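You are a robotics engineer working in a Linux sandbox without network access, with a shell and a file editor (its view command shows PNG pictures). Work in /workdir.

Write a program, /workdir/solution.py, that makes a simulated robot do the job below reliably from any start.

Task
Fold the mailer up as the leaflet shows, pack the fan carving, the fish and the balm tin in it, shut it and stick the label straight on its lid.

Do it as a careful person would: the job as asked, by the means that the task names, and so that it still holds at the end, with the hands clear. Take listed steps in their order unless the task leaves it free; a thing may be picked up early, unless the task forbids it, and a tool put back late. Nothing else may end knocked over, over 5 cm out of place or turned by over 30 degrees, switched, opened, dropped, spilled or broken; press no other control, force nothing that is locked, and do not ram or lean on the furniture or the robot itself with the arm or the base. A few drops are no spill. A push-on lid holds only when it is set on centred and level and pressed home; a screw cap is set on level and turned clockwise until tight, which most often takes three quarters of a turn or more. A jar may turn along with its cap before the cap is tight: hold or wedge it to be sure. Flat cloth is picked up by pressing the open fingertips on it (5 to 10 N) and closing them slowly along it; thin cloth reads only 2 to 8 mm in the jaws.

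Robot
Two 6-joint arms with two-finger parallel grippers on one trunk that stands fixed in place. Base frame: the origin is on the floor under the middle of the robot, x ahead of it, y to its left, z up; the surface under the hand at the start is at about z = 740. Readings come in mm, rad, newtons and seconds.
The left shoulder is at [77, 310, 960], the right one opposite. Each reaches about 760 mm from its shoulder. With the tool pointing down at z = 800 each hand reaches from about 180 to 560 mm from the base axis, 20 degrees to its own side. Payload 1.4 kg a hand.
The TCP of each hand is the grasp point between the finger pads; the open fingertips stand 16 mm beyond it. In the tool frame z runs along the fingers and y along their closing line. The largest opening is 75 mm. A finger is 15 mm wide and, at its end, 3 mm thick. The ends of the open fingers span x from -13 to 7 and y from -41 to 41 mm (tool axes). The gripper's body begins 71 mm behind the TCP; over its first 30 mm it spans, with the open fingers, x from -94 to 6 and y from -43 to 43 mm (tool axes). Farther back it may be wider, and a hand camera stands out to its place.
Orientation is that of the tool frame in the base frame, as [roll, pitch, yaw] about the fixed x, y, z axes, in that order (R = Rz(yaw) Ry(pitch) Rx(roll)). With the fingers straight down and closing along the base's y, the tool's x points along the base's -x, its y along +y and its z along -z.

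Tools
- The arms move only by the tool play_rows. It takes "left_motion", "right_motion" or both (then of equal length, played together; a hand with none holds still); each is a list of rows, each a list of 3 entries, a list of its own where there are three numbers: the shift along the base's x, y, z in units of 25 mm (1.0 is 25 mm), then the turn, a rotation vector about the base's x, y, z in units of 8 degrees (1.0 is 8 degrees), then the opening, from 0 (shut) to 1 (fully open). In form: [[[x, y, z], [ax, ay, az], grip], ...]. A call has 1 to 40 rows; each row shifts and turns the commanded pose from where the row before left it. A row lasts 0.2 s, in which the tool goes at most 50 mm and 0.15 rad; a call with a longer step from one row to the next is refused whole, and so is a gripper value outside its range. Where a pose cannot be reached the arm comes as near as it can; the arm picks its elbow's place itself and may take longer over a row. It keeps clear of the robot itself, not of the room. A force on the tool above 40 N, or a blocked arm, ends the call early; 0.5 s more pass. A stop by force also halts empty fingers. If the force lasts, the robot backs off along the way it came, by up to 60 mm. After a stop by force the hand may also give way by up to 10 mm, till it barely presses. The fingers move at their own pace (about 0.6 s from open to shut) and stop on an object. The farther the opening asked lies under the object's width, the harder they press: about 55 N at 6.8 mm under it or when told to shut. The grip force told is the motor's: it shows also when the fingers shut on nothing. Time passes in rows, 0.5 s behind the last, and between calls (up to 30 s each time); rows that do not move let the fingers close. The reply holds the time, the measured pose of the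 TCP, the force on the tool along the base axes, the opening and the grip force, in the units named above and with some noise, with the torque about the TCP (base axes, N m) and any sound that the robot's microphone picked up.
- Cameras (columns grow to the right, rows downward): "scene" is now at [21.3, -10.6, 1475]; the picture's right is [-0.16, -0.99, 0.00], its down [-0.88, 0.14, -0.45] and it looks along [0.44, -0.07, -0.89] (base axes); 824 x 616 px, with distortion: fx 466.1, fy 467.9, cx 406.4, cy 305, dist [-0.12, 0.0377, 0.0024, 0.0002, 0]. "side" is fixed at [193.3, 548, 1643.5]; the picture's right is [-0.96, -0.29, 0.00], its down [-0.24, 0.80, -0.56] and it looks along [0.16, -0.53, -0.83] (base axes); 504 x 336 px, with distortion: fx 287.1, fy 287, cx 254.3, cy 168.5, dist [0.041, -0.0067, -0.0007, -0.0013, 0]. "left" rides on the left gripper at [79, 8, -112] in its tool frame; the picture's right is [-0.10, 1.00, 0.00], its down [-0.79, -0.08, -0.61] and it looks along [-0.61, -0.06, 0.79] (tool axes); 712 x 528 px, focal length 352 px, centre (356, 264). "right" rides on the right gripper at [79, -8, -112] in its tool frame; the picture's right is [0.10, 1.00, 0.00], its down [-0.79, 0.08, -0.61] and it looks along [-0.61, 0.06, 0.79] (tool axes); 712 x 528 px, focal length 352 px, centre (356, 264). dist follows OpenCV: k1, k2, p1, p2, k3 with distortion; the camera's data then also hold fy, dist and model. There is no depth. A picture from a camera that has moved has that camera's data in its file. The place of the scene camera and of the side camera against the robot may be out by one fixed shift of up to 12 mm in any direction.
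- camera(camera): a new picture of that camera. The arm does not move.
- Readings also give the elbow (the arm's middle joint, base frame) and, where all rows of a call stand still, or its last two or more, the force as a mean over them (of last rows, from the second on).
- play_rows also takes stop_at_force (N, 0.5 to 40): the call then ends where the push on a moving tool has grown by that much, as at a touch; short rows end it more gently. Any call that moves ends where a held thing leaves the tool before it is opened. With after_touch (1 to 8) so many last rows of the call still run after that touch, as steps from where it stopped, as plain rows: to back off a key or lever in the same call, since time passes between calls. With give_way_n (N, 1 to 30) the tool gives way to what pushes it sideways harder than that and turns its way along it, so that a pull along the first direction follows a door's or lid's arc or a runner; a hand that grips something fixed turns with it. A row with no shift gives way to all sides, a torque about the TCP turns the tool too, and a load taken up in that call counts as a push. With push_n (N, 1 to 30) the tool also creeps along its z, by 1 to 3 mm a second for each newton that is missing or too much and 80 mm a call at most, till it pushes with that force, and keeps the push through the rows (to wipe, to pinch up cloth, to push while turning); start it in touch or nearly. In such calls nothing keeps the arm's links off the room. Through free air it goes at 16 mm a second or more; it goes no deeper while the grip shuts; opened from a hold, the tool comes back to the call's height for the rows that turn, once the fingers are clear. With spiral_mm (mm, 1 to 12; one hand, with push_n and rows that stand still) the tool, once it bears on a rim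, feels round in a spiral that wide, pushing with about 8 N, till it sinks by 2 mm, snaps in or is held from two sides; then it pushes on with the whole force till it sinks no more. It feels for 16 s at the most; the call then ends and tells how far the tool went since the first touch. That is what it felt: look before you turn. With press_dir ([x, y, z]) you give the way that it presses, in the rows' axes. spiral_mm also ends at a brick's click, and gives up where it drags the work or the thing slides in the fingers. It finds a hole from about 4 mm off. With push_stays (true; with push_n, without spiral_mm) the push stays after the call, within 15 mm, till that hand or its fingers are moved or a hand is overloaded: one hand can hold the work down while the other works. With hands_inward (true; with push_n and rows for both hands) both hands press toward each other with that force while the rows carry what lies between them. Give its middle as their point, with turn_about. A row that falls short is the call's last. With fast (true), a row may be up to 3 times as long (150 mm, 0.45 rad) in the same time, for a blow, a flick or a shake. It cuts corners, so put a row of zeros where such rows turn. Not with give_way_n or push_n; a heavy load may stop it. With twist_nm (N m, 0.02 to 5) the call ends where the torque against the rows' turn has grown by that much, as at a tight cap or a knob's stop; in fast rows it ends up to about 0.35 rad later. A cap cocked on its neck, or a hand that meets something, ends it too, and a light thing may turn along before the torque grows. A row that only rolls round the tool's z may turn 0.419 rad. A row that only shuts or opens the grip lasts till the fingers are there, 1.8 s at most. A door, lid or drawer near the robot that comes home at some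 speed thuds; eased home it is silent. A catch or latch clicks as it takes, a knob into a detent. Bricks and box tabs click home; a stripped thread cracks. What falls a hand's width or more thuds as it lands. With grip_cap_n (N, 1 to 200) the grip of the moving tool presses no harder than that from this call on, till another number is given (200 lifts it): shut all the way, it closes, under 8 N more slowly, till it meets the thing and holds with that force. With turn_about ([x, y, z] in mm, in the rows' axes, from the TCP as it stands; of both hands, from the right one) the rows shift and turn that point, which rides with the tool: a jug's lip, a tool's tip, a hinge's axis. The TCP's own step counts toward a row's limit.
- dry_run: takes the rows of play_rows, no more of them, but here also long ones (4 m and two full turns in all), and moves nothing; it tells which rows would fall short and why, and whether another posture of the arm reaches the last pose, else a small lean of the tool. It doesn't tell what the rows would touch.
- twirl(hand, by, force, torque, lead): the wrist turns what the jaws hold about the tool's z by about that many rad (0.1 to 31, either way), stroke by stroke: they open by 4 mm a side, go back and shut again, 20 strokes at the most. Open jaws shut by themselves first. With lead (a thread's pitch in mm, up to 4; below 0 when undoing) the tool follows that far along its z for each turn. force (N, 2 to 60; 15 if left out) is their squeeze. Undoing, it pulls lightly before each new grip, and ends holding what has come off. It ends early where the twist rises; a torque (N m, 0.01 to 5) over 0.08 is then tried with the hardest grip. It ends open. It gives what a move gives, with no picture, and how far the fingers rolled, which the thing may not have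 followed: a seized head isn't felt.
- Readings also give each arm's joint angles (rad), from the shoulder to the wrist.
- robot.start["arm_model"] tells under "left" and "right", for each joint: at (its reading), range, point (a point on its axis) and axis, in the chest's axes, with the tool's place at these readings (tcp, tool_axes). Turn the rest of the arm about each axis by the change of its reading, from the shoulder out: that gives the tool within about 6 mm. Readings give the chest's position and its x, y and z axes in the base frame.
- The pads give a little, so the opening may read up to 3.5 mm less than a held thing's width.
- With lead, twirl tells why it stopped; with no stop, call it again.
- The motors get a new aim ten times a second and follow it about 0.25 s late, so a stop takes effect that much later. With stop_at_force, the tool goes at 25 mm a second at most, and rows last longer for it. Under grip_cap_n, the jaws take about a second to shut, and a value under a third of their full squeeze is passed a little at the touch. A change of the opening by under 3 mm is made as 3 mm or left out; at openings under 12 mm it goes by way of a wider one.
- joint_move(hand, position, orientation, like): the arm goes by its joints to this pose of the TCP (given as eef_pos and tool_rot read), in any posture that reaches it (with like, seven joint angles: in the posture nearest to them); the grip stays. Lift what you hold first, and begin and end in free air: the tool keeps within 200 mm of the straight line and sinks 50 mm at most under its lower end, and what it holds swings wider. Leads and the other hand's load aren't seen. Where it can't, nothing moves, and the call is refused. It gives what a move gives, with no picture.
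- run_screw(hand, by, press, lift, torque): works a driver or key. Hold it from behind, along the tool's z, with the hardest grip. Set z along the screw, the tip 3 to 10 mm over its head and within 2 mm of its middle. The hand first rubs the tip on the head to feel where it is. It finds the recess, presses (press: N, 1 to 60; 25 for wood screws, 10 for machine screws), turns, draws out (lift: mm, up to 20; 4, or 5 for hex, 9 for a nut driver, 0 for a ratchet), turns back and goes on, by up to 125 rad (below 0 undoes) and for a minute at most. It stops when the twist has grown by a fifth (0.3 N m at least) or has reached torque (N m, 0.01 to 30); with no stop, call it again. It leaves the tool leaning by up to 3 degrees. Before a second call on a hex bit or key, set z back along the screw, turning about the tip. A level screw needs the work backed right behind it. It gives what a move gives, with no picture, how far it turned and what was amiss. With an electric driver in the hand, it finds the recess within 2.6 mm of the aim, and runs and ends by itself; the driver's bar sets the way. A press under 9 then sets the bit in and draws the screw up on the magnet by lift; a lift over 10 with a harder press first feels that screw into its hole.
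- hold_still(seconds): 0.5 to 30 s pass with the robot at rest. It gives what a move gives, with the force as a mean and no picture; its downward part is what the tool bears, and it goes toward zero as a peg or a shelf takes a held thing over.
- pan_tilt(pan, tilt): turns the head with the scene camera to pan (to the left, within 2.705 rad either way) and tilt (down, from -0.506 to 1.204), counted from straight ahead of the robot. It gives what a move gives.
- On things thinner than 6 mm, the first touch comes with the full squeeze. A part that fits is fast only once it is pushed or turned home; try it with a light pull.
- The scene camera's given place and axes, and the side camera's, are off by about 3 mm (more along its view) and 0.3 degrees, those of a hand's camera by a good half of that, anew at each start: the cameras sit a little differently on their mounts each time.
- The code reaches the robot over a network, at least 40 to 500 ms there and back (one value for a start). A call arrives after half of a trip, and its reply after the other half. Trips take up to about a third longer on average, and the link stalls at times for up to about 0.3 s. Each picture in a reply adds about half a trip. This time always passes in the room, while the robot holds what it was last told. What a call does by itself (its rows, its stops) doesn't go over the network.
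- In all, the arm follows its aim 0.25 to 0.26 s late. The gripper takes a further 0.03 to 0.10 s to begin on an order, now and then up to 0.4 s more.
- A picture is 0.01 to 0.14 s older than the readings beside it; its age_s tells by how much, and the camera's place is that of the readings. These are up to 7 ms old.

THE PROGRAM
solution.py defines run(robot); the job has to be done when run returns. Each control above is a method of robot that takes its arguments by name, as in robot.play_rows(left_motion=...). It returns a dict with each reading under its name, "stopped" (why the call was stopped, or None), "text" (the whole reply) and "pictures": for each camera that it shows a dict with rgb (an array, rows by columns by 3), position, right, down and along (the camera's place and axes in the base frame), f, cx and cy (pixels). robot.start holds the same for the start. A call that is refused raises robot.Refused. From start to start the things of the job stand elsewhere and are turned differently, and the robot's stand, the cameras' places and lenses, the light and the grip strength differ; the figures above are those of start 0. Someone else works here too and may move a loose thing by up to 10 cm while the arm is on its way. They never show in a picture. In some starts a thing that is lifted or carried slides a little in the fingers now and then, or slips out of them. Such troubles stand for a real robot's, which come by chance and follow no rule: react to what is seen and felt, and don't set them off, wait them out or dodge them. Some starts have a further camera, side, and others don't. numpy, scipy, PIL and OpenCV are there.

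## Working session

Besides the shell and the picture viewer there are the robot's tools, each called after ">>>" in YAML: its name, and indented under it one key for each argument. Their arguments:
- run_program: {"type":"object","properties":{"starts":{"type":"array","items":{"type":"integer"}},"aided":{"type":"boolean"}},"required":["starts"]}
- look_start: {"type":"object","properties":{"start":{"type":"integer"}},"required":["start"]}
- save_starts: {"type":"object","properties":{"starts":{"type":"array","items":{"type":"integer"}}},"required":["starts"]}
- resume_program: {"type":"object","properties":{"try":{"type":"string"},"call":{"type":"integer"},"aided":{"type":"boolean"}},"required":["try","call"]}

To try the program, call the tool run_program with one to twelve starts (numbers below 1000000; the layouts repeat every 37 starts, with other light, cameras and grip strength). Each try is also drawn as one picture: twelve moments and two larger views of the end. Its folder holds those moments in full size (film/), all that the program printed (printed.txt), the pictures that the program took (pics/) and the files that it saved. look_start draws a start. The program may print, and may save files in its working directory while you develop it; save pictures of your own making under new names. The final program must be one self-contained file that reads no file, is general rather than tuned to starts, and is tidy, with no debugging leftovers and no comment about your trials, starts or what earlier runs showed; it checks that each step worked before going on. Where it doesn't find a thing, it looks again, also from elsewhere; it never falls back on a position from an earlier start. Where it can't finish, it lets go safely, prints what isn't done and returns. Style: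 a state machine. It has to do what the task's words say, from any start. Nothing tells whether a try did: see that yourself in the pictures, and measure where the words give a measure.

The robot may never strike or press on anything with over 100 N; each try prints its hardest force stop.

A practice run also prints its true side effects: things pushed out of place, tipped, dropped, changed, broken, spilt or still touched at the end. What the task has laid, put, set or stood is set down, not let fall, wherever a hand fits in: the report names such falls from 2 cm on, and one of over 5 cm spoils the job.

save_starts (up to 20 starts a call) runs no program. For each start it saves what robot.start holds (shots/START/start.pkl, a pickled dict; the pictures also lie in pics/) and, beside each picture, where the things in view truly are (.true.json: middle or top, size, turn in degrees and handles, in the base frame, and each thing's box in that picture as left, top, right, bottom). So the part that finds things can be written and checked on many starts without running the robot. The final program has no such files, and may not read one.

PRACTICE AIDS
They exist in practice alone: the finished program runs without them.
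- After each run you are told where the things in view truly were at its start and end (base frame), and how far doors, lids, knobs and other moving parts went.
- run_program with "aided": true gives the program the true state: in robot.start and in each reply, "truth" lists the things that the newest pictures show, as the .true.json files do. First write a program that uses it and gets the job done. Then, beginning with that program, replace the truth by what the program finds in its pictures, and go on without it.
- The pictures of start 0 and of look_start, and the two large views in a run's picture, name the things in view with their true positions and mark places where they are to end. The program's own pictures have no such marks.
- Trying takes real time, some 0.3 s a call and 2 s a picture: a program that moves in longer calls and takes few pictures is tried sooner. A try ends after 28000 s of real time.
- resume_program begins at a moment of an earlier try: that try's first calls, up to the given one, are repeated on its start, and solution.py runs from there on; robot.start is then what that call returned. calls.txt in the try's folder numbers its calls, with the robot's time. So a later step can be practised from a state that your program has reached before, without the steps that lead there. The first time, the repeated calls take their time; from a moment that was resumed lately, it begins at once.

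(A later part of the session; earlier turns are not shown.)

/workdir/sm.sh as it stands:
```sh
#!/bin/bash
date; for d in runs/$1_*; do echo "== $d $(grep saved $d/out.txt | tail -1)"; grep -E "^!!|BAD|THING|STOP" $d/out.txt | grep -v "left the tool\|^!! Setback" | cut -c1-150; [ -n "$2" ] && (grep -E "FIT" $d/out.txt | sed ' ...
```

```bash
cd /workdir && ls && wc -l src/*.py && ./sm.sh 084
```

```text
an.py
dev
ed.py
eh.py
f.sh
l.sh
lk.sh
lk2.py
m.py
mk.py
o.sh
old
pics
runs
shots
sm.sh
solution.py
src
ss.py
start0
th.py
tool_sheet.py
  123 src/a_geom.py
  262 src/b_arm.py
  152 src/c_flat.py
   38 src/d_box.py
  195 src/e_sight.py
  276 src/f_moves.py
  103 src/g_lid.py
   94 src/g_pack.py
  496 src/h_job.py
 1739 total
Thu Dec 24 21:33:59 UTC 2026
== runs/084_start1 == saved 900 -> recover t962
   THING fan carving [ 15.1 -39.5] yaw 69.7 tilt 0 [743.0, 759.0] 
   THING fish [-3.4  9.3] yaw 88.7 tilt 0 [743.0, 760.0] 
   THING balm tin [-0.7 48.3] yaw -7.3 tilt 0 [743.0, 759.0] 
!! too many
== runs/084_start17 == saved 912 -> None t992
   THING fan carving [  3.2 -40.6] yaw 69.7 tilt 0 [743.0, 759.0] 
   THING fish [2.1 9.4] yaw 88.7 tilt 0 [743.0, 760.0] 
   THING balm tin [ 1.2 49.4] yaw -6.3 tilt 0 [743.0, 759.0] 
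   THING label [  0.7 -17. ] yaw -1.3 tilt 2 [812.0, 816.0] 
!! The mailer is packed, shut and labelled.
== runs/084_start18 == saved 839 -> None t1004
   THING fan carving [ -2.4 -40.9] yaw 69.6 tilt 0 [743.0, 759.0] 
   THING fish [2.5 9.1] yaw 88.6 tilt 0 [743.0, 760.0] 
   THING balm tin [ 3.5 49.1] yaw -4.4 tilt 0 [743.0, 759.0] 
   THING label [  5.6 -21. ] yaw -0.7 tilt 2 [813.0, 816.0] 
!! The mailer is packed, shut and labelled.
== runs/084_start19 == saved 1001 -> None t1130
   THING fan carving [  0.3 -45.2] yaw 69.1 tilt 0 [743.0, 759.0] 
   THING fish [-1.7 10.8] yaw 85.1 tilt 0 [743.0, 760.0] 
   THING balm tin [ 2.2 50.8] yaw -14.9 tilt 0 [743.0, 759.0] 
   THING label [ -0.8 -22.4] yaw 0.2 tilt 2 [812.0, 816.0] 
!! The mailer is packed, shut and labelled.
== runs/084_start22 == saved 878 -> recover t943
   THING fan carving [  8.3 -34.2] yaw 69.2 tilt 0 [743.0, 759.0] 
   THING fish [ 9.3 18.8] yaw 89.2 tilt 0 [743.0, 760.0] 
   THING balm tin [ 1.2 51.8] yaw -8.8 tilt 19 [740.0, 775.0] 
!! too many
== runs/084_start27 == saved 946 -> recover t1094
   THING fan carving [  8.6 -39.6] yaw 64.9 tilt 0 [743.0, 759.0] 
   THING fish [6.1 9.4] yaw 89.9 tilt 0 [743.0, 760.0] 
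   THING balm tin [ 1.8 48.3] yaw -6.1 tilt 0 [743.0, 759.0] 
!! too many
== runs/084_start29 == saved 884 -> None t961
244 FIT left inner=8/1 BADFIT;
  STOP 528 stopped in row 3 (right hand): the force on the tool passed its limit at 43 N (the readings are from after the stop); the commanded pose is
   THING fan carving [  8.2 -39.9] yaw 67.0 tilt 0 [743.0, 759.0] 
   THING fish [8.9 9.1] yaw 94.0 tilt 0 [743.0, 760.0] 
   THING balm tin [ 4.4 48.1] yaw -2.0 tilt 0 [743.0, 759.0] 
   THING label [  2.3 -20.6] yaw 1.2 tilt 2 [813.0, 816.0] 
!! The mailer is packed, shut and labelled.
== runs/084_start36 == saved 872 -> None t892
469 LOC 375 29 1 moved [-1.7  1.4] err [-6.6  1.7  1.7] [30, 30] BADLOC
   THING fan carving [ -6.9 -43.5] yaw 70.5 tilt 0 [743.0, 759.0] 
   THING fish [-3.4  9.5] yaw 85.5 tilt 0 [743.0, 760.0] 
   THING balm tin [ 3.3 50.6] yaw -1.5 tilt 0 [743.0, 759.0] 
   THING label [ -8.4 -20.3] yaw -1.2 tilt 2 [812.0, 816.0] 
!! The mailer is packed, shut and labelled.
== runs/084_start40 == saved 471 -> recover t540
  STOP 422 stopped in row 8 (right hand): the force on the tool passed its limit at 40 N (the readings are from after the stop); the commanded pose is
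!! too many
== runs/084_start5 == saved 845 -> recover t1163
   THING fan carving [  6.  -45.4] yaw 69.8 tilt 0 [743.0, 759.0] 
   THING fish [5.  9.6] yaw 90.8 tilt 0 [743.0, 760.0] 
   THING balm tin [ 0.  48.7] yaw -1.2 tilt 0 [743.0, 759.0] 
  STOP 801 stopped in row 3 (right hand): the force on the tool passed its limit at 43 N (the readings are from after the stop); the commanded pose is
!! too many
== runs/084_start58 == saved 935 -> None t1054
   THING fan carving [  1.7 -48.3] yaw 69.9 tilt 0 [743.0, 759.0] 
   THING fish [-1.2  8.7] yaw 87.9 tilt 0 [743.0, 760.0] 
   THING balm tin [-0.1 50.7] yaw -0.1 tilt 0 [743.0, 759.0] 
  STOP 876 stopped in row 2 (right hand): the force on the tool passed its limit at 40 N (the readings are from after the stop); the commanded pose is
   THING label [ -5.5 -20.2] yaw 0.7 tilt 2 [813.0, 816.0] 
!! The mailer is packed, shut and labelled.
== runs/084_start63 == saved 861 -> None t1076
   THING fan carving [  7.4 -40.9] yaw 66.6 tilt 0 [743.0, 759.0] 
   THING fish [10.5  7.1] yaw 92.6 tilt 0 [743.0, 760.0] 
   THING balm tin [ 4.5 46.1] yaw -0.4 tilt 0 [743.0, 759.0] 
   THING label [  0.  -20.1] yaw 0.6 tilt 2 [812.0, 816.0] 
!! The mailer is packed, shut and labelled.
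```

```bash
cd /workdir && cat src/a_geom.py src/b_arm.py
```

```text
"""Fold a roll-end mailer, pack three goods in it, shut it and label it.

Lengths are in mm, angles in degrees, forces in newtons. Heights count from the table top.
The mailer's frame has its origin in the middle of its floor, u toward the lid, v to the left.
"""
import re
from contextlib import suppress
from copy import copy
from itertools import product

import cv2
import numpy as np
from scipy.optimize import least_squares
from scipy.spatial import cKDTree
from scipy.spatial.transform import Rotation
from scipy.special import erf

TABLE = 740.0
CARD = 2.8


class Failed(Exception):
    """A step did not have its effect."""


# ---------------------------------------------------------------- geometry

def turn(vector):
    """Rotation matrix of a rotation vector in degrees."""
    return cv2.Rodrigues(np.radians(np.asarray(vector, float)))[0]


def turn_of(matrix):
    """Rotation vector in degrees of a rotation matrix."""
    return np.degrees(Rotation.from_matrix(matrix).as_rotvec())


def sin(angle):
    return np.sin(np.radians(angle))


def cos(angle):
    return np.cos(np.radians(angle))


def unit(vectors):
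    return vectors / (np.linalg.norm(vectors, axis=-1, keepdims=True) + 1e-12)


def shade_of(rgb):
    return np.log(rgb[..., :2].astype(np.float32).mean(-1) + 8)


class Frame:
    """A place and a turn on the table."""

    def __init__(self, x=0.0, y=0.0, yaw=0.0):
        self.x, self.y, self.yaw = x, y, yaw
        self.origin = np.array([x, y, TABLE])
        self.axes = turn([0, 0, yaw])

    def world(self, points):
        return np.asarray(points, float) @ self.axes.T + self.origin

    def local(self, points):
        return (np.asarray(points, float) - self.origin) @ self.axes

    def moved(self, du, dv, dyaw):
        frame = Frame(*self.world([du, dv, 0])[:2], self.yaw + dyaw)
        frame.origin, frame.axes = self.world([du, dv, 0]), self.axes @ turn([0, 0, dyaw])
        return frame

    def toward(self, other, share):
        return Frame(*[a + (b - a) * share for a, b in zip((self.x, self.y, self.yaw), (other.x, other.y, other.yaw))])

    def sloped(self, height, angle):
        """This frame raised off the table, with u running downhill."""
        frame = copy(self)
        frame.origin, frame.axes = self.world([0, 0, height]), self.axes @ turn([0, angle, 0])
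        return frame

    def near(self, other, distance, angle):
        return np.linalg.norm(self.origin - other.origin) < distance and abs(self.yaw - other.yaw) < angle


class View:
    """A picture with its camera."""

    def __init__(self, picture):
        self.rgb = picture['rgb']
        self.place = np.array(picture['position'], float)
        left, _, right = np.linalg.svd(np.c_[picture['right'], picture['down'], picture['along']])
        self.axes = left @ right
        self.lens = np.array([[picture['f'], 0, picture['cx']],
                              [0, picture.get('fy', picture['f']), picture['cy']], [0, 0, 1.0]])
        self.dist = np.array(picture.get('dist', np.zeros(5)), float)
        self.shade = shade_of(self.rgb)

    def project(self, points):
        seen = (np.asarray(points, float) - self.place) @ self.axes
        depth = np.maximum(seen[..., 2], 1e-3)
        x, y = seen[..., 0] / depth, seen[..., 1] / depth
        k1, k2, p1, p2, k3 = self.dist
        r = np.minimum(x * x + y * y, 4)
        radial = 1 + r * (k1 + r * (k2 + r * k3))
        bent = np.stack([x * radial + 2 * p1 * x * y + p2 * (r + 2 * x * x),
                         y * radial + p1 * (r + 2 * y * y) + 2 * p2 * x * y], -1)
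        return bent * self.lens[[0, 1], [0, 1]] + self.lens[:2, 2]

    def read(self, image, points):
        """Values of a float image at points in space; NaN outside the picture."""
        pixels = np.clip(self.project(points), -1e4, 1e4).astype(np.float32)
        flat = pixels.reshape(len(pixels), -1, 2)
        values = cv2.remap(image, flat[..., 0], flat[..., 1], cv2.INTER_LINEAR,
                           borderValue=(np.nan,) * 4)
        return values.reshape(pixels.shape[:-1] + image.shape[2:])

    def plan(self, image, frame, half, cell, height):
        """The image laid on a level square round a frame: rows run along u, columns along v."""
        steps = np.arange(-half, half + cell / 2, cell)
        grid = np.stack(np.meshgrid(steps, steps, [height], indexing='ij'), -1)[:, :, 0]
        return self.read(image, frame.world(grid))


# ---------------------------------------------------------------- arms

DOWN = np.diag([-1.0, 1, -1])
FLANGE = np.array([[0, 0, 1.0], [0, 1, 0], [-1, 0, 0]])
WRIST_TO_TCP = np.array([166.3, 0, -44])
FINGERTIP = np.array([-2, 0, 16.0])
FINGERTIP_HALF_WIDTH = 7.5
LOWEST = np.array([-147, -88, -88, -88, -88, -118.0])
HIGHEST = np.array([147, 118, 85, 88, 88, 118.0])
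STRETCHED = -55
FRICTION_LAG = np.array([0.06, 0.2, 0.18, 0.55, 0.52, 0.55])
ROWS_LATE = np.array([0, 0, 0, 0.45, 0.45, 0.45])
STIFFNESS = np.radians([350, 350, 400, 30, 22, 20]) * 1000
WIDEST = 75.0
INNER, MIDDLE, OUTER = 1, 0, -1


class Chain:
    """Kinematics of one arm, with the joint offsets and the base shift that its readings lack."""

    def __init__(self, side):
        self.base = np.array([60, 300.0 * side, 960])
        self.offsets, self.shift, self.tip = np.zeros(6), np.zeros(3), FINGERTIP.copy()

    def links(self, joints):
        """Joint places, joint axes, TCP and tool axes as the robot reckons them."""
        place, axes, places, spins = self.base, np.eye(3), [], []
        reaches = (0, 0, 0), (20, 0, 0), (0, 0, 264), (245, 0, 60), (74, 0, 0), (0, 0, 0)
        for reach, axis, angle in zip(reaches, (2, 1, 1, 1, 2, 0), joints):
            place = place + axes @ reach
            places.append(place)
            spins.append(axes[:, axis])
            axes = axes @ turn(np.eye(3)[axis] * angle)
        return np.array(places), np.array(spins), place + axes @ WRIST_TO_TCP, axes @ FLANGE

    def solve(self, tcp, axes):
        """Joint angles for a TCP pose as the robot reckons it."""
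        last = axes @ FLANGE.T
        wrist = tcp - last @ WRIST_TO_TCP - self.base
        swing = np.arctan2(wrist[1], wrist[0])
        m = turn([0, 0, -np.degrees(swing)]) @ last
        dip = (np.arctan2(-m[2, 0], m[0, 0]) + 2) % (2 * np.pi) - 2
        out, up = np.hypot(*wrist[:2]) - 20 - 74 * np.cos(dip), wrist[2] + 74 * np.sin(dip)
        upper, fore = 264, np.hypot(245, 60)
        bend = np.arccos(np.clip((out**2 + up**2 - upper**2 - fore**2) / (2 * upper * fore), -1, 1))
        shoulder = np.arctan2(out, up) - np.arctan2(fore * np.sin(bend), upper + fore * np.cos(bend))
        elbow = bend - np.arctan2(245, 60)
        return np.degrees([swing, shoulder, elbow, dip - shoulder - elbow,
                           np.arcsin(np.clip(m[1, 0], -1, 1)), np.arctan2(-m[1, 2], m[1, 1])])

    def true_tcp(self, joints):
        tcp, axes = self.links(joints + self.offsets)[2:]
        return tcp + self.shift, axes

    def joints_for(self, tip, axes):
        return self.solve(tip - axes @ self.tip - self.shift, axes) - self.offsets

    def leaned(self, joints, angle):
        """Joints that keep the fingertips where they are, with the wrist tipped away from the trunk."""
        tcp, axes = self.true_tcp(joints)
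        return self.joints_for(tcp + axes @ self.tip, turn([0, angle, 0]) @ axes)

    def give(self, joints, force):
        """How far the soft joints yield when the fingertips push with a force."""
        places, spins, tcp, axes = self.links(joints)
        return np.cross(spins, tcp + axes @ self.tip - places) @ force / STIFFNESS


def rows_for(plans, lean):
    """The rows that play the steps of one hand or of both."""
    rows = {hand.name + '_motion': [] for hand in plans}
    for strides in zip(*[hand.strides(steps, lean) for hand, steps in plans.items()]):
        parts = 1 + int(max(max(np.linalg.norm(shift) / 49, np.linalg.norm(spin) / 8.4) for shift, spin, _ in strides))
        for own, (shift, spin, grip) in zip(rows.values(), strides):
            own += [[list(shift / parts / 25), list(spin / parts / 8), grip]] * parts
    return rows


class Hand:
    """One arm, moved by stances. A stance is given in a frame, alike for both hands:

    u, w, z  the working point; w counts toward the hand's own side
    finger   which point that is: the INNER or OUTER finger's tip, or the MIDDLE between them
    heading  turn from +u toward the other hand's side
    roll     lean of the fingers toward the inner finger
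    pitch    lean of the fingers toward the heading
    gap      opening
    push     force (u, w, z) that the working point is to exert
    """

    KEYS = 'u', 'w', 'z', 'finger', 'heading', 'roll', 'pitch', 'gap', 'push'
    PLAIN = dict(finger=MIDDLE, heading=0, roll=0, pitch=0, gap=0, push=np.zeros(3))

    def __init__(self, robot, name, reply):
        self.robot, self.name = robot, name
        self.side = 1 if name == 'left' else -1
        self.mirror = np.array([1, self.side, 1])
        self.chain = Chain(self.side)
        self.frame, self.stance, self.other, self.clicks = Frame(), None, None, 0
        self.parked = self.laden = self.surveyed = False
        self.take(reply)
        self.rest_here()
        self.asked_gap, self.asked_force = min(self.gap, WIDEST), np.zeros(3)

    def take(self, reply):
        """Note the readings of a reply."""
        self.reply = reply
        self.tcp = np.array(reply[self.name + '_eef_pos'], float)
        self.axes = Rotation.from_euler('xyz', reply[self.name + '_tool_rot']).as_matrix()
        self.joints = self.chain.solve(self.tcp, self.axes)
        self.gap, self.squeeze = reply[self.name + '_finger_gap'], reply[self.name + '_finger_force']
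        self.force = np.array(reply[self.name + '_wrist_force'], float)

    def rest_here(self):
        self.command, self.wanted, self.lead = (self.tcp, self.axes), self.joints, np.zeros(6)

    def to_finger(self, axes, finger, gap):
        """From the middle of the fingertips to the working point, at the height of its lower corner."""
        return axes[:, 1] * -self.side * finger * gap / 2 - [0, 0, FINGERTIP_HALF_WIDTH * abs(axes[2, 0])]

    def joints_at(self, frame, stance):
        """Joints for a stance; the tool leans away from it where a joint would meet its limit."""
        axes = (frame.axes @ turn([0, 0, -self.side * stance['heading']])
                @ turn([-self.side * stance['roll'], 0, 0]) @ turn([0, -stance['pitch'], 0]) @ DOWN)
        point = frame.world(self.mirror * [stance['u'], stance['w'], stance['z']])
        low, high = LOWEST + 3 - np.minimum(self.chain.offsets, 0), HIGHEST - 3 - np.maximum(self.chain.offsets, 0)
        for _ in range(80):
            joints = self.chain.joints_for(point - self.to_finger(axes, stance['finger'], stance['gap']), axes)
            excess = (joints - np.clip(joints, low, high))[3:]
            excess[0] += np.clip(0.2 * (np.clip(joints[2], STRETCHED, high[2]) - joints[2]), -2, 2)
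            if np.abs(excess).max() < 0.05:
                break
            axes = turn(-0.7 * excess @ self.chain.links(joints)[1][3:]) @ axes
        return joints

    def step(self, frame, stance):
        return self.joints_at(frame, stance), stance['gap'], frame.axes @ (self.mirror * stance['push'])

    def where(self):
        """Where the working point has got to, as (u, w, z)."""
        tcp, axes = self.chain.true_tcp(self.joints)
        point = tcp + axes @ self.chain.tip + self.to_finger(axes, self.stance['finger'], self.gap)
        return self.frame.local(point) * self.mirror

    def miss(self):
        return self.where() - [self.stance[key] for key in 'uwz']

    def strides(self, steps, lean):
        """Shift, turn and grip for each (joints, gap, force) step, leading by friction, lateness and give."""
        if lean:
            steps = [(self.chain.leaned(joints, lean), gap, force) for joints, gap, force in steps]
        for (joints, self.asked_gap, self.asked_force), (coming, _, _) in zip(steps, steps[1:] + steps[-1:]):
            self.lead = np.clip(self.lead + 8 * (joints - self.wanted), -FRICTION_LAG, FRICTION_LAG)
            self.wanted, self.parked = joints, False
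            led = joints + self.lead + ROWS_LATE * (coming - joints) + self.chain.give(joints, self.asked_force)
            old, self.command = self.command, self.chain.links(np.clip(led, LOWEST + 0.5, HIGHEST - 0.5))[2:]
            yield (self.command[0] - old[0], turn_of(self.command[1] @ old[1].T),
                   float(np.clip(self.asked_gap / WIDEST, 0, 1)))

    def can_play(self, plans, lean=0):
        rows = rows_for({copy(hand): steps for hand, steps in plans.items()}, lean)
        return 'short by' not in self.robot.dry_run(**rows)['text']

    def reaches(self, **change):
        return self.can_play({self: [self.step(self.frame, {**self.stance, **change})]})

    def play(self, steps, other_steps=(), **options):
        """Run steps, with as many of the other hand if given; the wrists lean away from the trunk if they must."""
        other = self.other
        while steps:
            plans = {hand: own[:30] for hand, own in ((self, steps), (other, other_steps)) if own}
            lean = next((lean for lean in (0, 3, 6, 10, 15) if self.can_play(plans, lean)), None)
            if lean is None:
                raise Failed(f'a move is out of the {self.name} arm\'s reach')
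            reply = self.robot.play_rows(**rows_for(plans, lean), **options)
            self.clicks += (reply.get('heard') or '').count('click')
            stop, done, standing, pushing = reply['stopped'], 30, other.wanted, other.asked_force
            for hand in self, other:
                hand.take(reply)
                if stop:
                    hand.rest_here()
            if stop:
                # A flap that parts from the fingers stops a call just as a lost load does.
                if 'left the tool' not in stop or any(hand.laden and hand.name + ' hand' in stop
                                                      for hand in (self, other)):
                    raise Failed(stop)
                done = min(int(re.search(r'row (\d+)|$', stop)[1] or 1), len(steps) - 1)
                if pushing.any() and not other_steps:
                    other.play([(other.joints + (standing - other.joints) * share, other.asked_gap, pushing * share)
                                for share in np.linspace(0.2, 1, 8)])
            steps, other_steps = steps[done:], other_steps[done:]

    def sweep(self, changes, speed=25, settle=0, **options):
        """Go straight from stance to stance, each given by what changes; speed in mm a row."""
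        steps, old = [], self.stance
        for change in changes:
            new = {**old, **change}
            way = np.linalg.norm([new[key] - old[key] for key in 'uwz'])
            swing = np.linalg.norm([new[key] - old[key] for key in ('heading', 'roll', 'pitch')])
            jaws = abs(new['gap'] * new['finger'] - old['gap'] * old['finger'])
            count = int(np.ceil(max(max(way, 3 * swing) / change.get('speed', speed), swing / 7, jaws / 12, 1)))
            for share in np.arange(1, count + 1) / count:
                stance = {key: np.multiply(old[key], 1 - share) + np.multiply(new[key], share)
                          for key in self.KEYS}
                steps.append(self.step(self.frame, stance))
            old = new
        self.play(steps + steps[-1:] * settle, **options)
        self.stance = {key: old[key] for key in self.KEYS}

    def go(self, speed=25, settle=0, **change):
        self.sweep([change], speed, settle)

    def fly(self, frame, **stance):
        """Go by the joints, through free air, to a stance in a frame."""
        stance = {**self.PLAIN, **stance}
        start, way = self.wanted, self.joints_at(frame, stance) - self.wanted
        count = int(np.abs(way * [1.6, 1.6, 1.6, 1, 1, 1]).max() / 7) + 1
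        shares = np.r_[np.arange(1, count), count - 0.3, count] / count
        self.play([(start + way * share, stance['gap'], np.zeros(3)) for share in shares])
        self.frame, self.stance = frame, stance

    def refer(self, frame):
        """Give the present stance in another frame."""
        point = self.frame.world(self.mirror * [self.stance[key] for key in 'uwz'])
        u, w, _ = frame.local(point) * self.mirror
        heading = self.stance['heading'] + self.side * ((frame.yaw - self.frame.yaw + 180) % 360 - 180)
        self.frame, self.stance = frame, dict(self.stance, u=u, w=w, heading=heading)

    def carry(self, frame, both=False, speed=12):
        """Keep the stance, or those of both hands, while its frame moves to another place."""
        count = int(np.linalg.norm([*(frame.origin - self.frame.origin), 3 * (frame.yaw - self.frame.yaw)]) / speed) + 1
        frames = [self.frame.toward(frame, share) for share in np.arange(1, count + 1) / count]
        hands = (self, self.other)[:1 + both]
        self.play(*[[hand.step(each, hand.stance) for each in frames] for hand in hands])
        for hand in hands:
            hand.frame = frame

    def park(self):
        if not self.parked:
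            self.fly(Frame(), u=300, w=450, z=180, heading=-20, gap=self.asked_gap)
            self.parked = True

    def take_stance(self):
        """Make the pose that the hand has got to its stance."""
        angles = Rotation.from_matrix(self.chain.true_tcp(self.joints)[1] @ DOWN).as_euler('ZXY', degrees=True)
        heading, roll, pitch = -angles * [self.side, self.side, 1]
        self.frame, self.stance = Frame(), dict(self.PLAIN, heading=heading, roll=roll, pitch=pitch, gap=self.gap)
        self.stance.update(zip('uwz', self.where()))

    def look(self):
        """A picture of the hand's camera, placed where it truly is."""
        view = View(self.robot.camera(camera=self.name)['pictures'][self.name])
        view.mount = self.axes.T @ (view.place - self.tcp), self.axes.T @ view.axes
        view.joints = self.joints
        self.place_view(view)
        return view

    def place_view(self, view):
        tcp, axes = self.chain.true_tcp(view.joints)
        view.place, view.axes = tcp + axes @ view.mount[0], axes @ view.mount[1]
```

```bash
cd /workdir && cat src/c_flat.py src/d_box.py src/e_sight.py
```

```text
# ---------------------------------------------------------------- the flat blank

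OUTLINE = [(322, 0), (322, 63), (319.3, 73), (312, 80.3), (302, 83), (255, 83), (255, 88),
           (247.3, 88), (225, 150.8), (187.5, 150.8), (165, 135), (149, 118), (140.3, 103),
           (137, 88.5), (133, 95), (129.5, 129.5), (116, 152.5), (63, 152.5), (63, 173), (59, 173),
           (56.5, 250), (-56.5, 250), (-59, 173), (-63, 173), (-63, 152.5), (-116, 152.5),
           (-129.5, 129.5), (-132, 96), (-134.5, 96), (-134.5, 12)]
CREASES = [((61.5, 0), (61.5, 92)), ((-61.5, 0), (-61.5, 92)), ((134.6, 0), (134.6, 84)),
           ((254.4, 0), (254.4, 80)), ((-15, 98.2), (15, 98.2)), ((68, 95), (128, 95)),
           ((-68, 95), (-128, 95)), ((142, 87.3), (244, 87.3))]


def blank_marks(spacing=12):
    """Points on the blank's outline and creases, their normals, and which are creases."""
    marks = []
    for crease, lines in enumerate((zip(OUTLINE, OUTLINE[1:]), CREASES)):
        for start, end in np.array(list(lines), float):
            along = unit(end - start)
            count = int(np.linalg.norm(end - start) / spacing + 0.3)
            for index in range(count):
                u, v = start + (end - start) * (index + 0.5) / count
                if not (v > 249 and 16 < abs(u) < 49):
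                    marks += [(u, v * side, CARD, along[1], -along[0] * side, 0, crease)
                              for side in (1, -1)]
    marks = np.array(marks)
    return marks[:, :3], marks[:, 3:6], marks[:, 6] > 0


MARKS, NORMALS, IS_CREASE = blank_marks()


def search_blank(view, near, reach, swing, cell=2.0, blur=1.2):
    """The frame, within reach and swing of another, where the blank's outline fits best."""
    rim, span = int(350 / cell), int(reach / cell)
    plan = cv2.GaussianBlur(view.plan(view.shade, near, (rim + span) * cell, cell, CARD), (0, 0), blur)
    slope = np.nan_to_num(np.stack(np.gradient(plan)))
    slope /= np.hypot(*slope) + 0.02
    best = -np.inf, None
    for yaw in np.arange(-swing, swing + 0.1, 1.0):
        axes = turn([0, 0, yaw])
        cells = np.rint(MARKS[~IS_CREASE] @ axes.T / cell).astype(int) + rim
        score = np.zeros((2 * span + 1,) * 2, np.float32)
        for (row, column, _), (du, dv, _) in zip(cells, (NORMALS[~IS_CREASE] @ axes.T).tolist()):
            patch = slope[:, row:row + 2 * span + 1, column:column + 2 * span + 1]
            score += du * patch[0] + dv * patch[1]
        if score.max() > best[0]:
            row, column = np.unravel_index(score.argmax(), score.shape)
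            best = score.max(), near.moved((row - span) * cell, (column - span) * cell, yaw)
    return best[1]


def match_marks(view, frame, reach):
    """Marks of the blank found within reach: their places, their pixels, their normals there."""
    points, normals = frame.world(MARKS), NORMALS @ frame.axes.T
    alongs = np.cross([0, 0, 1], normals)
    sight = view.place - points
    rim_seen = np.maximum((sight * normals).sum(1) / sight[:, 2] * CARD, 0)
    window, across = np.arange(-6, 6.1, 0.5), np.arange(-reach - 6, reach + 6.1, 0.5)
    strips = (points[:, None, None] + across[:, None, None] * normals[:, None, None]
              + np.linspace(-5, 5, 9)[:, None] * alongs[:, None, None])
    profiles = view.read(view.shade, strips).mean(2)
    pixels = view.project(points)
    crossing = unit(view.project(points + alongs) - pixels)[:, ::-1] * [1, -1]
    scale = np.abs(((view.project(points + normals) - pixels) * crossing).sum(1))
    usable = np.isfinite(profiles).all(1) & (sight @ view.axes[:, 2] < -20) & (scale > 0.33)
    found, shifts = [], []
    for index in np.flatnonzero(usable):
        blur = 1.27 / scale[index]
        if IS_CREASE[index]:
            model = -0.12 * np.exp(-window**2 / (8 + blur**2))
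        else:
            model = 0.5 * erf((window - rim_seen[index]) / blur) - 0.4 * erf(window / blur)
        model -= model.mean()
        cuts = np.lib.stride_tricks.sliding_window_view(profiles[index], len(window))
        cuts = cuts - cuts.mean(1, keepdims=True)
        fit = cuts @ unit(model) / np.sqrt((cuts**2).sum(1) + 0.1 * model @ model)
        top = fit.argmax()
        if fit[top] > 0.55 and 0 < top < len(fit) - 1:
            before, peak, after = fit[top - 1:top + 2]
            found.append(index)
            shifts.append((top + 0.5 * (before - after) / (before - 2 * peak + after)) / 2 - reach)
    seen = points[found] + normals[found] * np.array(shifts)[:, None]
    return points[found], view.project(seen), crossing[found]


def mark_errors(view, matches):
    points, pixels, crossing = matches
    return ((view.project(points) - pixels) * crossing).sum(1)


def settle_view(view, frame, reaches, looseness):
    """Move a view's camera until it sees the blank at the frame; give the marks that agree."""
    place, axes, change = view.place, view.axes, np.zeros(6)

    def errors(change, matches):
        shift, spin = np.split(change * looseness, 2)
        view.place = frame.origin + shift + turn([0, 0, spin[2]]) @ (place - frame.origin)
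        view.axes = turn(spin) @ axes
        return np.r_[mark_errors(view, matches), change * 0.5]

    for reach in reaches:
        matches = match_marks(view, frame, reach)
        for loss, scale in ('soft_l1', 0.5), ('cauchy', reach / 6):
            change = least_squares(errors, change, loss=loss, f_scale=scale, args=(matches,)).x
        agree = np.abs(errors(change, matches)[:-6]) < 1
    return [part[agree] for part in matches]


def carry_view(view, seen, true):
    """Move a view's camera along the table so that what it saw at one frame lies at another."""
    view.place, view.axes = true.world(seen.local(view.place)), true.axes @ seen.axes.T @ view.axes


def see_fingertips(view):
    """How far, in tool axes, the shut fingertips lie beside the place that the camera's data give them."""
    place, axes = view.mount
    corner = (FINGERTIP + [FINGERTIP_HALF_WIDTH, 0, 0] - place) @ axes
    expected = (view.lens @ corner / corner[2])[:2]
    column, row = np.rint(expected).astype(int) - 20
    patch = view.rgb[row:row + 45, column:column + 41, :2].mean(2)
    dark = patch < (np.median(patch[:10]) + np.median(patch[-3:, 17:24])) / 2
    top = len(dark) - np.argmax(dark[::-1].sum(1) < 6)
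    seen = column + np.nonzero(dark[top:top + 4])[1].mean(), row + top
    return axes[:, :2] @ (seen - expected) * corner[2] / view.lens[0, 0]


def hide_shut_fingers(view, side):
    outline = np.array([(354, 203), (375, 245), (455, 345), (460, 385), (522, 385), (522, 528),
                        (150, 528), (150, 398), (240, 398), (255, 325), (335, 245)])
    outline = (outline - (356, 264)) * (-side, 1) * view.lens[0, 0] / 352 + view.lens[:2, 2]
    mask = cv2.fillPoly(np.zeros(view.shade.shape, np.uint8), [outline.astype(np.int32)], 1)
    view.shade[cv2.dilate(mask, np.ones((17, 17))) > 0] = np.nan


def fit_arm(hand, sightings):
    """Set the arm's joint offsets and base shift so that its camera's sightings agree."""
    chain = hand.chain

    def errors(values):
        chain.offsets, chain.shift = values[:6], values[6:]
        misses = [values / [3, 3, 3, 5, 5, 6, 15, 15, 10]]
        for view, place, axes in sightings:
            hand.place_view(view)
            ahead = [0, 0, 170]
            misses += [view.place + view.axes @ ahead - place - axes @ ahead,
                       3 * turn_of(view.axes @ axes.T)]
        return np.concatenate(misses)

    result = least_squares(errors, np.r_[chain.offsets, chain.shift], loss='soft_l1')
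    return np.linalg.norm(errors(result.x)[9:].reshape(-1, 6), axis=1)



# ---------------------------------------------------------------- the mailer with its folds

def make_panels():
    """Each panel's parent, the way from its hinge to its free edge, the hinge's distance, its outline."""
    def both(half):
        return half + [(u, -v) for u, v in half[::-1]]

    panels = {
        'floor': (None, (1, 0), 0, both([(-61.5, 98.2), (61.5, 98.2)])),
        'front': ('floor', (-1, 0), 61.5, both([(-61.5, 95), (-134.5, 95)])),
        'back': ('floor', (1, 0), 61.5, both([(61.5, 95), (134.6, 95)])),
        'lid': ('back', (1, 0), 134.6, both([(134.6, 87.3), (254.4, 87.3)])),
        'tuck': ('lid', (1, 0), 254.4, both([(254.4, 83), (302, 83), (316, 77), (322, 63)]))}
    ear = [(64.5, 95), (64.5, 152.5), (116, 152.5), (129.5, 129.5), (132, 95)]
    wing = [(137, 87.3), (140.3, 103), (149, 118), (165, 135), (187.5, 150.8), (225, 150.8), (247.3, 87.3)]
    for hand, side in ('left ', 1), ('right ', -1):
        for name, parent, outline in (
                ('front ear', 'front', [(-u, v) for u, v in ear]), ('back ear', 'back', ear), ('wing', 'lid', wing),
                ('outer', 'floor', [(-63, 98.2), (-63, 171.3), (63, 171.3), (63, 98.2)]),
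                ('top', hand + 'outer', [(-59, 171.3), (-59, 178.2), (59, 178.2), (59, 171.3)]),
                ('inner', hand + 'top', [(-59, 178.2), (-56.5, 250), (56.5, 250), (59, 178.2)])):
            panels[hand + name] = parent, (0, side), outline[0][1], [(u, v * side) for u, v in outline]
    return panels


PANELS = make_panels()


def fold(frame, angles):
    """Each panel's axes and origin when the mailer lies at a frame, folded by these angles."""
    poses = {None: (frame.axes, frame.origin + [0, 0, CARD / 2])}
    for name, (parent, (du, dv), distance, _) in PANELS.items():
        axes, origin = poses[parent]
        hinge, bent = np.array([du, dv, 0]) * distance, axes @ turn(np.array([dv, -du, 0]) * angles.get(name, 0))
        poses[name] = bent, origin + (axes - bent) @ hinge
    return poses


def make_edges(spacing=8):
    """Points on the mailer's edges and hinges, their steps along them and their panels; each panel's borders."""
    points, steps, owners, borders = [], [], [], []
    for index, (name, (_, _, _, outline)) in enumerate(PANELS.items()):
        corners = np.array(outline, float)
        ways = np.roll(corners, -1, 0) - corners
        for corner, way in zip(corners, ways):
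            count = int(np.linalg.norm(way) / spacing + 0.5)
            for point in corner + way * (np.arange(count)[:, None] + 0.5) / count:
                if all(parent != name or point @ out < hinge - 0.5 for parent, out, hinge, _ in PANELS.values()):
                    points.append([*point, 0])
                    steps.append([*way / count, 0])
                    owners.append(index)
        outward = unit(ways[:, ::-1] * [1, -1])
        outward *= np.sign(((corners - corners.mean(0)) * outward).sum(1))[:, None]
        borders.append(np.resize(np.c_[outward, (corners * outward).sum(1)], (8, 3)))
    return np.array(points), np.array(steps), np.array(owners), np.array(borders).transpose(0, 2, 1)


EDGE_POINTS, EDGE_STEPS, EDGE_PANELS, BORDERS = make_edges()
WAYS = 12


def visible_edges(frame, angles, eye):
    """The edge points, with their steps, that the mailer does not hide from an eye. A NaN angle drops a flap."""
    axes, origins = map(np.array, zip(*list(fold(frame, angles).values())[1:]))
    points = np.einsum('nij,nj->ni', axes[EDGE_PANELS], EDGE_POINTS) + origins[EDGE_PANELS]
    steps = np.einsum('nij,nj->ni', axes[EDGE_PANELS], EDGE_STEPS)
    local, rays = (points - origins[:, None]) @ axes, unit(eye - points) @ axes
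    reach = -local[..., 2] / (rays[..., 2] + 1e-9)
    crossing = local[..., :2] + rays[..., :2] * reach[..., None]
    shown = ~((crossing @ BORDERS[:, :2] < BORDERS[:, 2:]).all(2) & (reach > 2)).any(0)
    shown &= np.isfinite(points[:, 0])
    return points[shown], steps[shown]


def warmth(rgb):
    """How much redder than blue colours are; card and wood are warm, the arms are not."""
    logs = np.log(rgb.astype(np.float32) + 4)
    return logs[..., 0] - logs[..., 2]


class Edges:
    """For each pixel of a view and each direction: how much speaks for an edge or a crease of the card there."""

    def __init__(self, view, frame, shrink=1):
        self.view, self.frame, self.shrink = view, frame, shrink
        rgb = cv2.resize(view.rgb.astype(np.float32), None, None, 1 / shrink, 1 / shrink, cv2.INTER_AREA)
        shade = shade_of(rgb)
        card_warmth, card_shade = [np.nanpercentile(view.plan(image, frame.moved(60, 0, 0), 170, 8, 0), 65)
                                   for image in (warmth(view.rgb), view.shade)]
        warm = cv2.GaussianBlur(warmth(rgb), (0, 0), 1) > card_warmth - 0.3
        gripper = cv2.erode(np.float32(~warm & (shade < card_shade)), np.ones((2, 2)))
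        warm = cv2.dilate(np.float32(warm), np.ones((5, 5))) * (1 - cv2.dilate(gripper, np.ones((8, 8)), anchor=(3, 3)))
        rows, columns = np.mgrid[-6:7, -6:7]
        energies = []
        for angle in np.arange(WAYS) * 180 / WAYS:
            along, across = columns * cos(angle) + rows * sin(angle), rows * cos(angle) - columns * sin(angle)
            bell = np.exp(-across**2 / 2 - along**2 / 14)
            step, line = across * bell, (np.average(across**2, weights=bell) - across**2) * bell
            energies.append(sum(cv2.filter2D(shade, -1, 2 * kernel / np.abs(kernel).sum())**2
                                for kernel in (step, line)))
        floor = 0.025**2 + 0.6 * np.mean(energies, 0)
        self.maps = np.concatenate([
            (np.minimum(energy / (floor + 1.6 * cv2.GaussianBlur(energy, (0, 0), 2.5)), 1) - 0.25) * warm
            for energy in energies])
        self.size = np.array(shade.shape[::-1])

    def pixels(self, points):
        return (self.view.project(points) + 0.5) / self.shrink - 0.5

    def sample(self, angles):
        """The visible edge points, their directions in the picture and their weights."""
        points, steps = visible_edges(self.frame, angles, self.view.place)
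        pixels = self.pixels(points)
        strides = self.pixels(points + steps) - pixels
        lengths, directions = np.linalg.norm(strides, axis=1), unit(strides)
        one, other = cKDTree(pixels).query_pairs(5, output_type='ndarray').T
        apart = pixels[one] - pixels[other]
        along = (apart * directions[one]).sum(1)
        overlap = (np.exp((along**2 - (apart**2).sum(1)) / 4) * (1 - np.abs(along) / 5)
                   * (directions[one] * directions[other]).sum(1)**8)
        lengths = np.minimum(lengths / 5, 1)
        crowd = lengths + sum(np.bincount(a, overlap * lengths[b], len(points)) for a, b in ((one, other), (other, one)))
        ways = np.rint(np.arctan2(strides[:, 1], strides[:, 0]) / np.pi * WAYS) % WAYS
        return points, ways, lengths / np.maximum(crowd, 1)

    def support(self, pixels, ways):
        """The evidence at pixels, given as one row for each edge point."""
        inside = ((pixels > 1) & (pixels < self.size - 2)).all(2)
        rows = pixels[..., 1] + (ways * self.size[1])[:, None].astype(np.float32)
        return inside * cv2.remap(self.maps, pixels[..., 0], rows, cv2.INTER_LINEAR)

    def score(self, angles):
        points, ways, weights = self.sample(angles)
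        return weights @ self.support(self.pixels(points)[:, None].astype(np.float32), ways)[:, 0]

    def search(self, angles, reach, cell, swing):
        """Move the frame to the best fit within reach and swing; give the share of the edges that agree."""
        frame, best = self.frame, -np.inf
        points, ways, weights = self.sample(angles)
        shifts = np.arange(-reach, reach + cell / 2, cell)
        shifts = np.stack(np.meshgrid(shifts, shifts, [1]), -1).reshape(-1, 3).astype(np.float32)
        for yaw in np.linspace(-swing, swing, 2 * int(swing / cell * 2.5) + 1):
            turned = frame.moved(0, 0, yaw).world(frame.local(points))
            pixels = self.pixels(turned)
            slopes = [self.pixels(turned + axis) - pixels for axis in frame.axes.T[:2]]
            support = self.support(shifts @ np.stack([*slopes, pixels], 1).astype(np.float32), ways)
            scores = weights @ support
            top = scores.argmax()
            if scores[top] > best:
                best, seen = scores[top], weights @ (support[:, top] != 0)
                self.frame = frame.moved(*shifts[top, :2].tolist(), yaw)
        return best / (seen + 20)

    def refine(self, angles):
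        """Fit the frame closely, letting the walls stand a little off their angles; give the share that agrees."""
        eased = dict(angles)
        for step in 1.5, 1, 0.5:
            for name in angles:
                if angles[name] > 10 and not name.endswith(('ear', 'top')):
                    eased.update(fit_hinges([self], eased, {name: eased[name] + step * np.arange(-4, 5)}))
            share = self.search(eased, 4 * step, 0.5 * step, step)
        return share

    def locate(self, angles):
        """Find the mailer near the frame, or else farther off."""
        finds = []
        for reach, cell, swing in (18, 1.5, 5), (120, 3, 33):
            self.search(angles, reach, cell, swing)
            finds.append((self.refine(angles), self.frame))
            if finds[0][0] > 0.31:
                break
        share, self.frame = max(finds, key=lambda find: find[0])
        if share < 0.2:
            raise Failed('the mailer is not in sight')


def fit_hinges(sights, angles, choices, reluctance=0.5):
    """The angles of some hinges, out of the choices for each, that agree best with the sights."""
    def merit(trial):
        change = sum(abs(angle - angles[name]) for name, angle in trial.items())
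        return sum(edges.score({**angles, **trial}) for edges in sights) - min(change / 10, reluctance)

    return max((dict(zip(choices, values)) for values in product(*choices.values())), key=merit)


# ---------------------------------------------------------------- the goods and the label

BOARD, FEEDER = 9.0, 75.0
# Each thing's tint against that of the table, the height of its outline, and that outline.
LOOKS = {
    'fan carving': ((0.11, -0.13, -0.95), 15, [(-27, 0), (-10, 48), (4, 43), (16, 31), (24, 16), (27, 0),
                                               (24, -16), (16, -31), (4, -43), (-10, -48)]),
    'fish': ((0.39, 0.2, -0.3), 9, [(0, -46), (11, -36), (17, -15), (13, 5), (6, 21), (14, 40), (14, 46),
                                    (-14, 46), (-14, 40), (-6, 21), (-13, 5), (-17, -15), (-11, -36)]),
    'balm tin': ((-0.58, -0.05, -0.85), 16, [(22 * cos(angle), 22 * sin(angle)) for angle in range(0, 360, 15)]),
    'label': ((-0.15, -0.25, 0.3), 0, [(-45, -30), (-45, 30), (45, 30), (45, -30)])}


def tints(view, near):
    """Redness, yellowness and shade of each pixel, against those of the table round a frame."""
    logs = np.log(cv2.GaussianBlur(view.rgb.astype(np.float32), (0, 0), 0.7) + 4)
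    image = np.dstack([logs[..., :2] - logs[..., 1:], logs[..., :2].mean(2)])
    table = view.plan(image, Frame(near.x, near.y), 200, 5, 0).reshape(-1, 3)
    table = table[table[:, :2].sum(1) > np.nanpercentile(table[:, :2].sum(1), 80) - 0.2]
    return image - np.median(table[table[:, 2] >= np.median(table[:, 2])], 0)


def match_thing(view, name, near, ground, reach, swing):
    """How well a thing on a ground is seen within reach and swing of a frame, and its frame."""
    tint, height, outline = LOOKS[name]
    swing = 0 if name == 'balm tin' else swing
    likeness = 1 / (1 + (((tints(view, near) - tint) / (0.14, 0.13, 0.55))**2).sum(2)**2).astype(np.float32)
    for cell, step in (2, 5), (0.5, 0.5):
        rim, span = int(68 / cell), int(reach / cell)
        plan = np.nan_to_num(view.plan(likeness, near, (rim + span) * cell, cell, ground + height), nan=0.3)
        finds = []
        for yaw in np.arange(-swing, swing + 0.1, step):
            corners = (np.array(outline) @ turn([0, 0, yaw])[:2, :2].T / cell + rim)[:, ::-1]
            shape = cv2.fillPoly(np.zeros((2 * rim + 1,) * 2, np.float32), [np.int32(corners * 16)], 1, shift=4)
            kernel = np.subtract(*[cv2.GaussianBlur(shape, (0, 0), blur / cell) for blur in (1.5, 5)])
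            _, score, _, (column, row) = cv2.minMaxLoc(cv2.matchTemplate(plan, kernel, cv2.TM_CCORR))
            finds.append((score / kernel.clip(0).sum(), (row - span) * cell, (column - span) * cell, yaw))
        score, *change = max(finds)
        near, reach, swing = near.moved(*change), 4, min(swing, 5)
    return score, near


def see_thing(view, name, near, ground, reach, swing):
    """The frame of a thing, or None where it is not seen."""
    score, frame = match_thing(view, name, near, ground, reach, swing)
    return frame if score > (0.45 if name == 'label' else 0.22) else None
```

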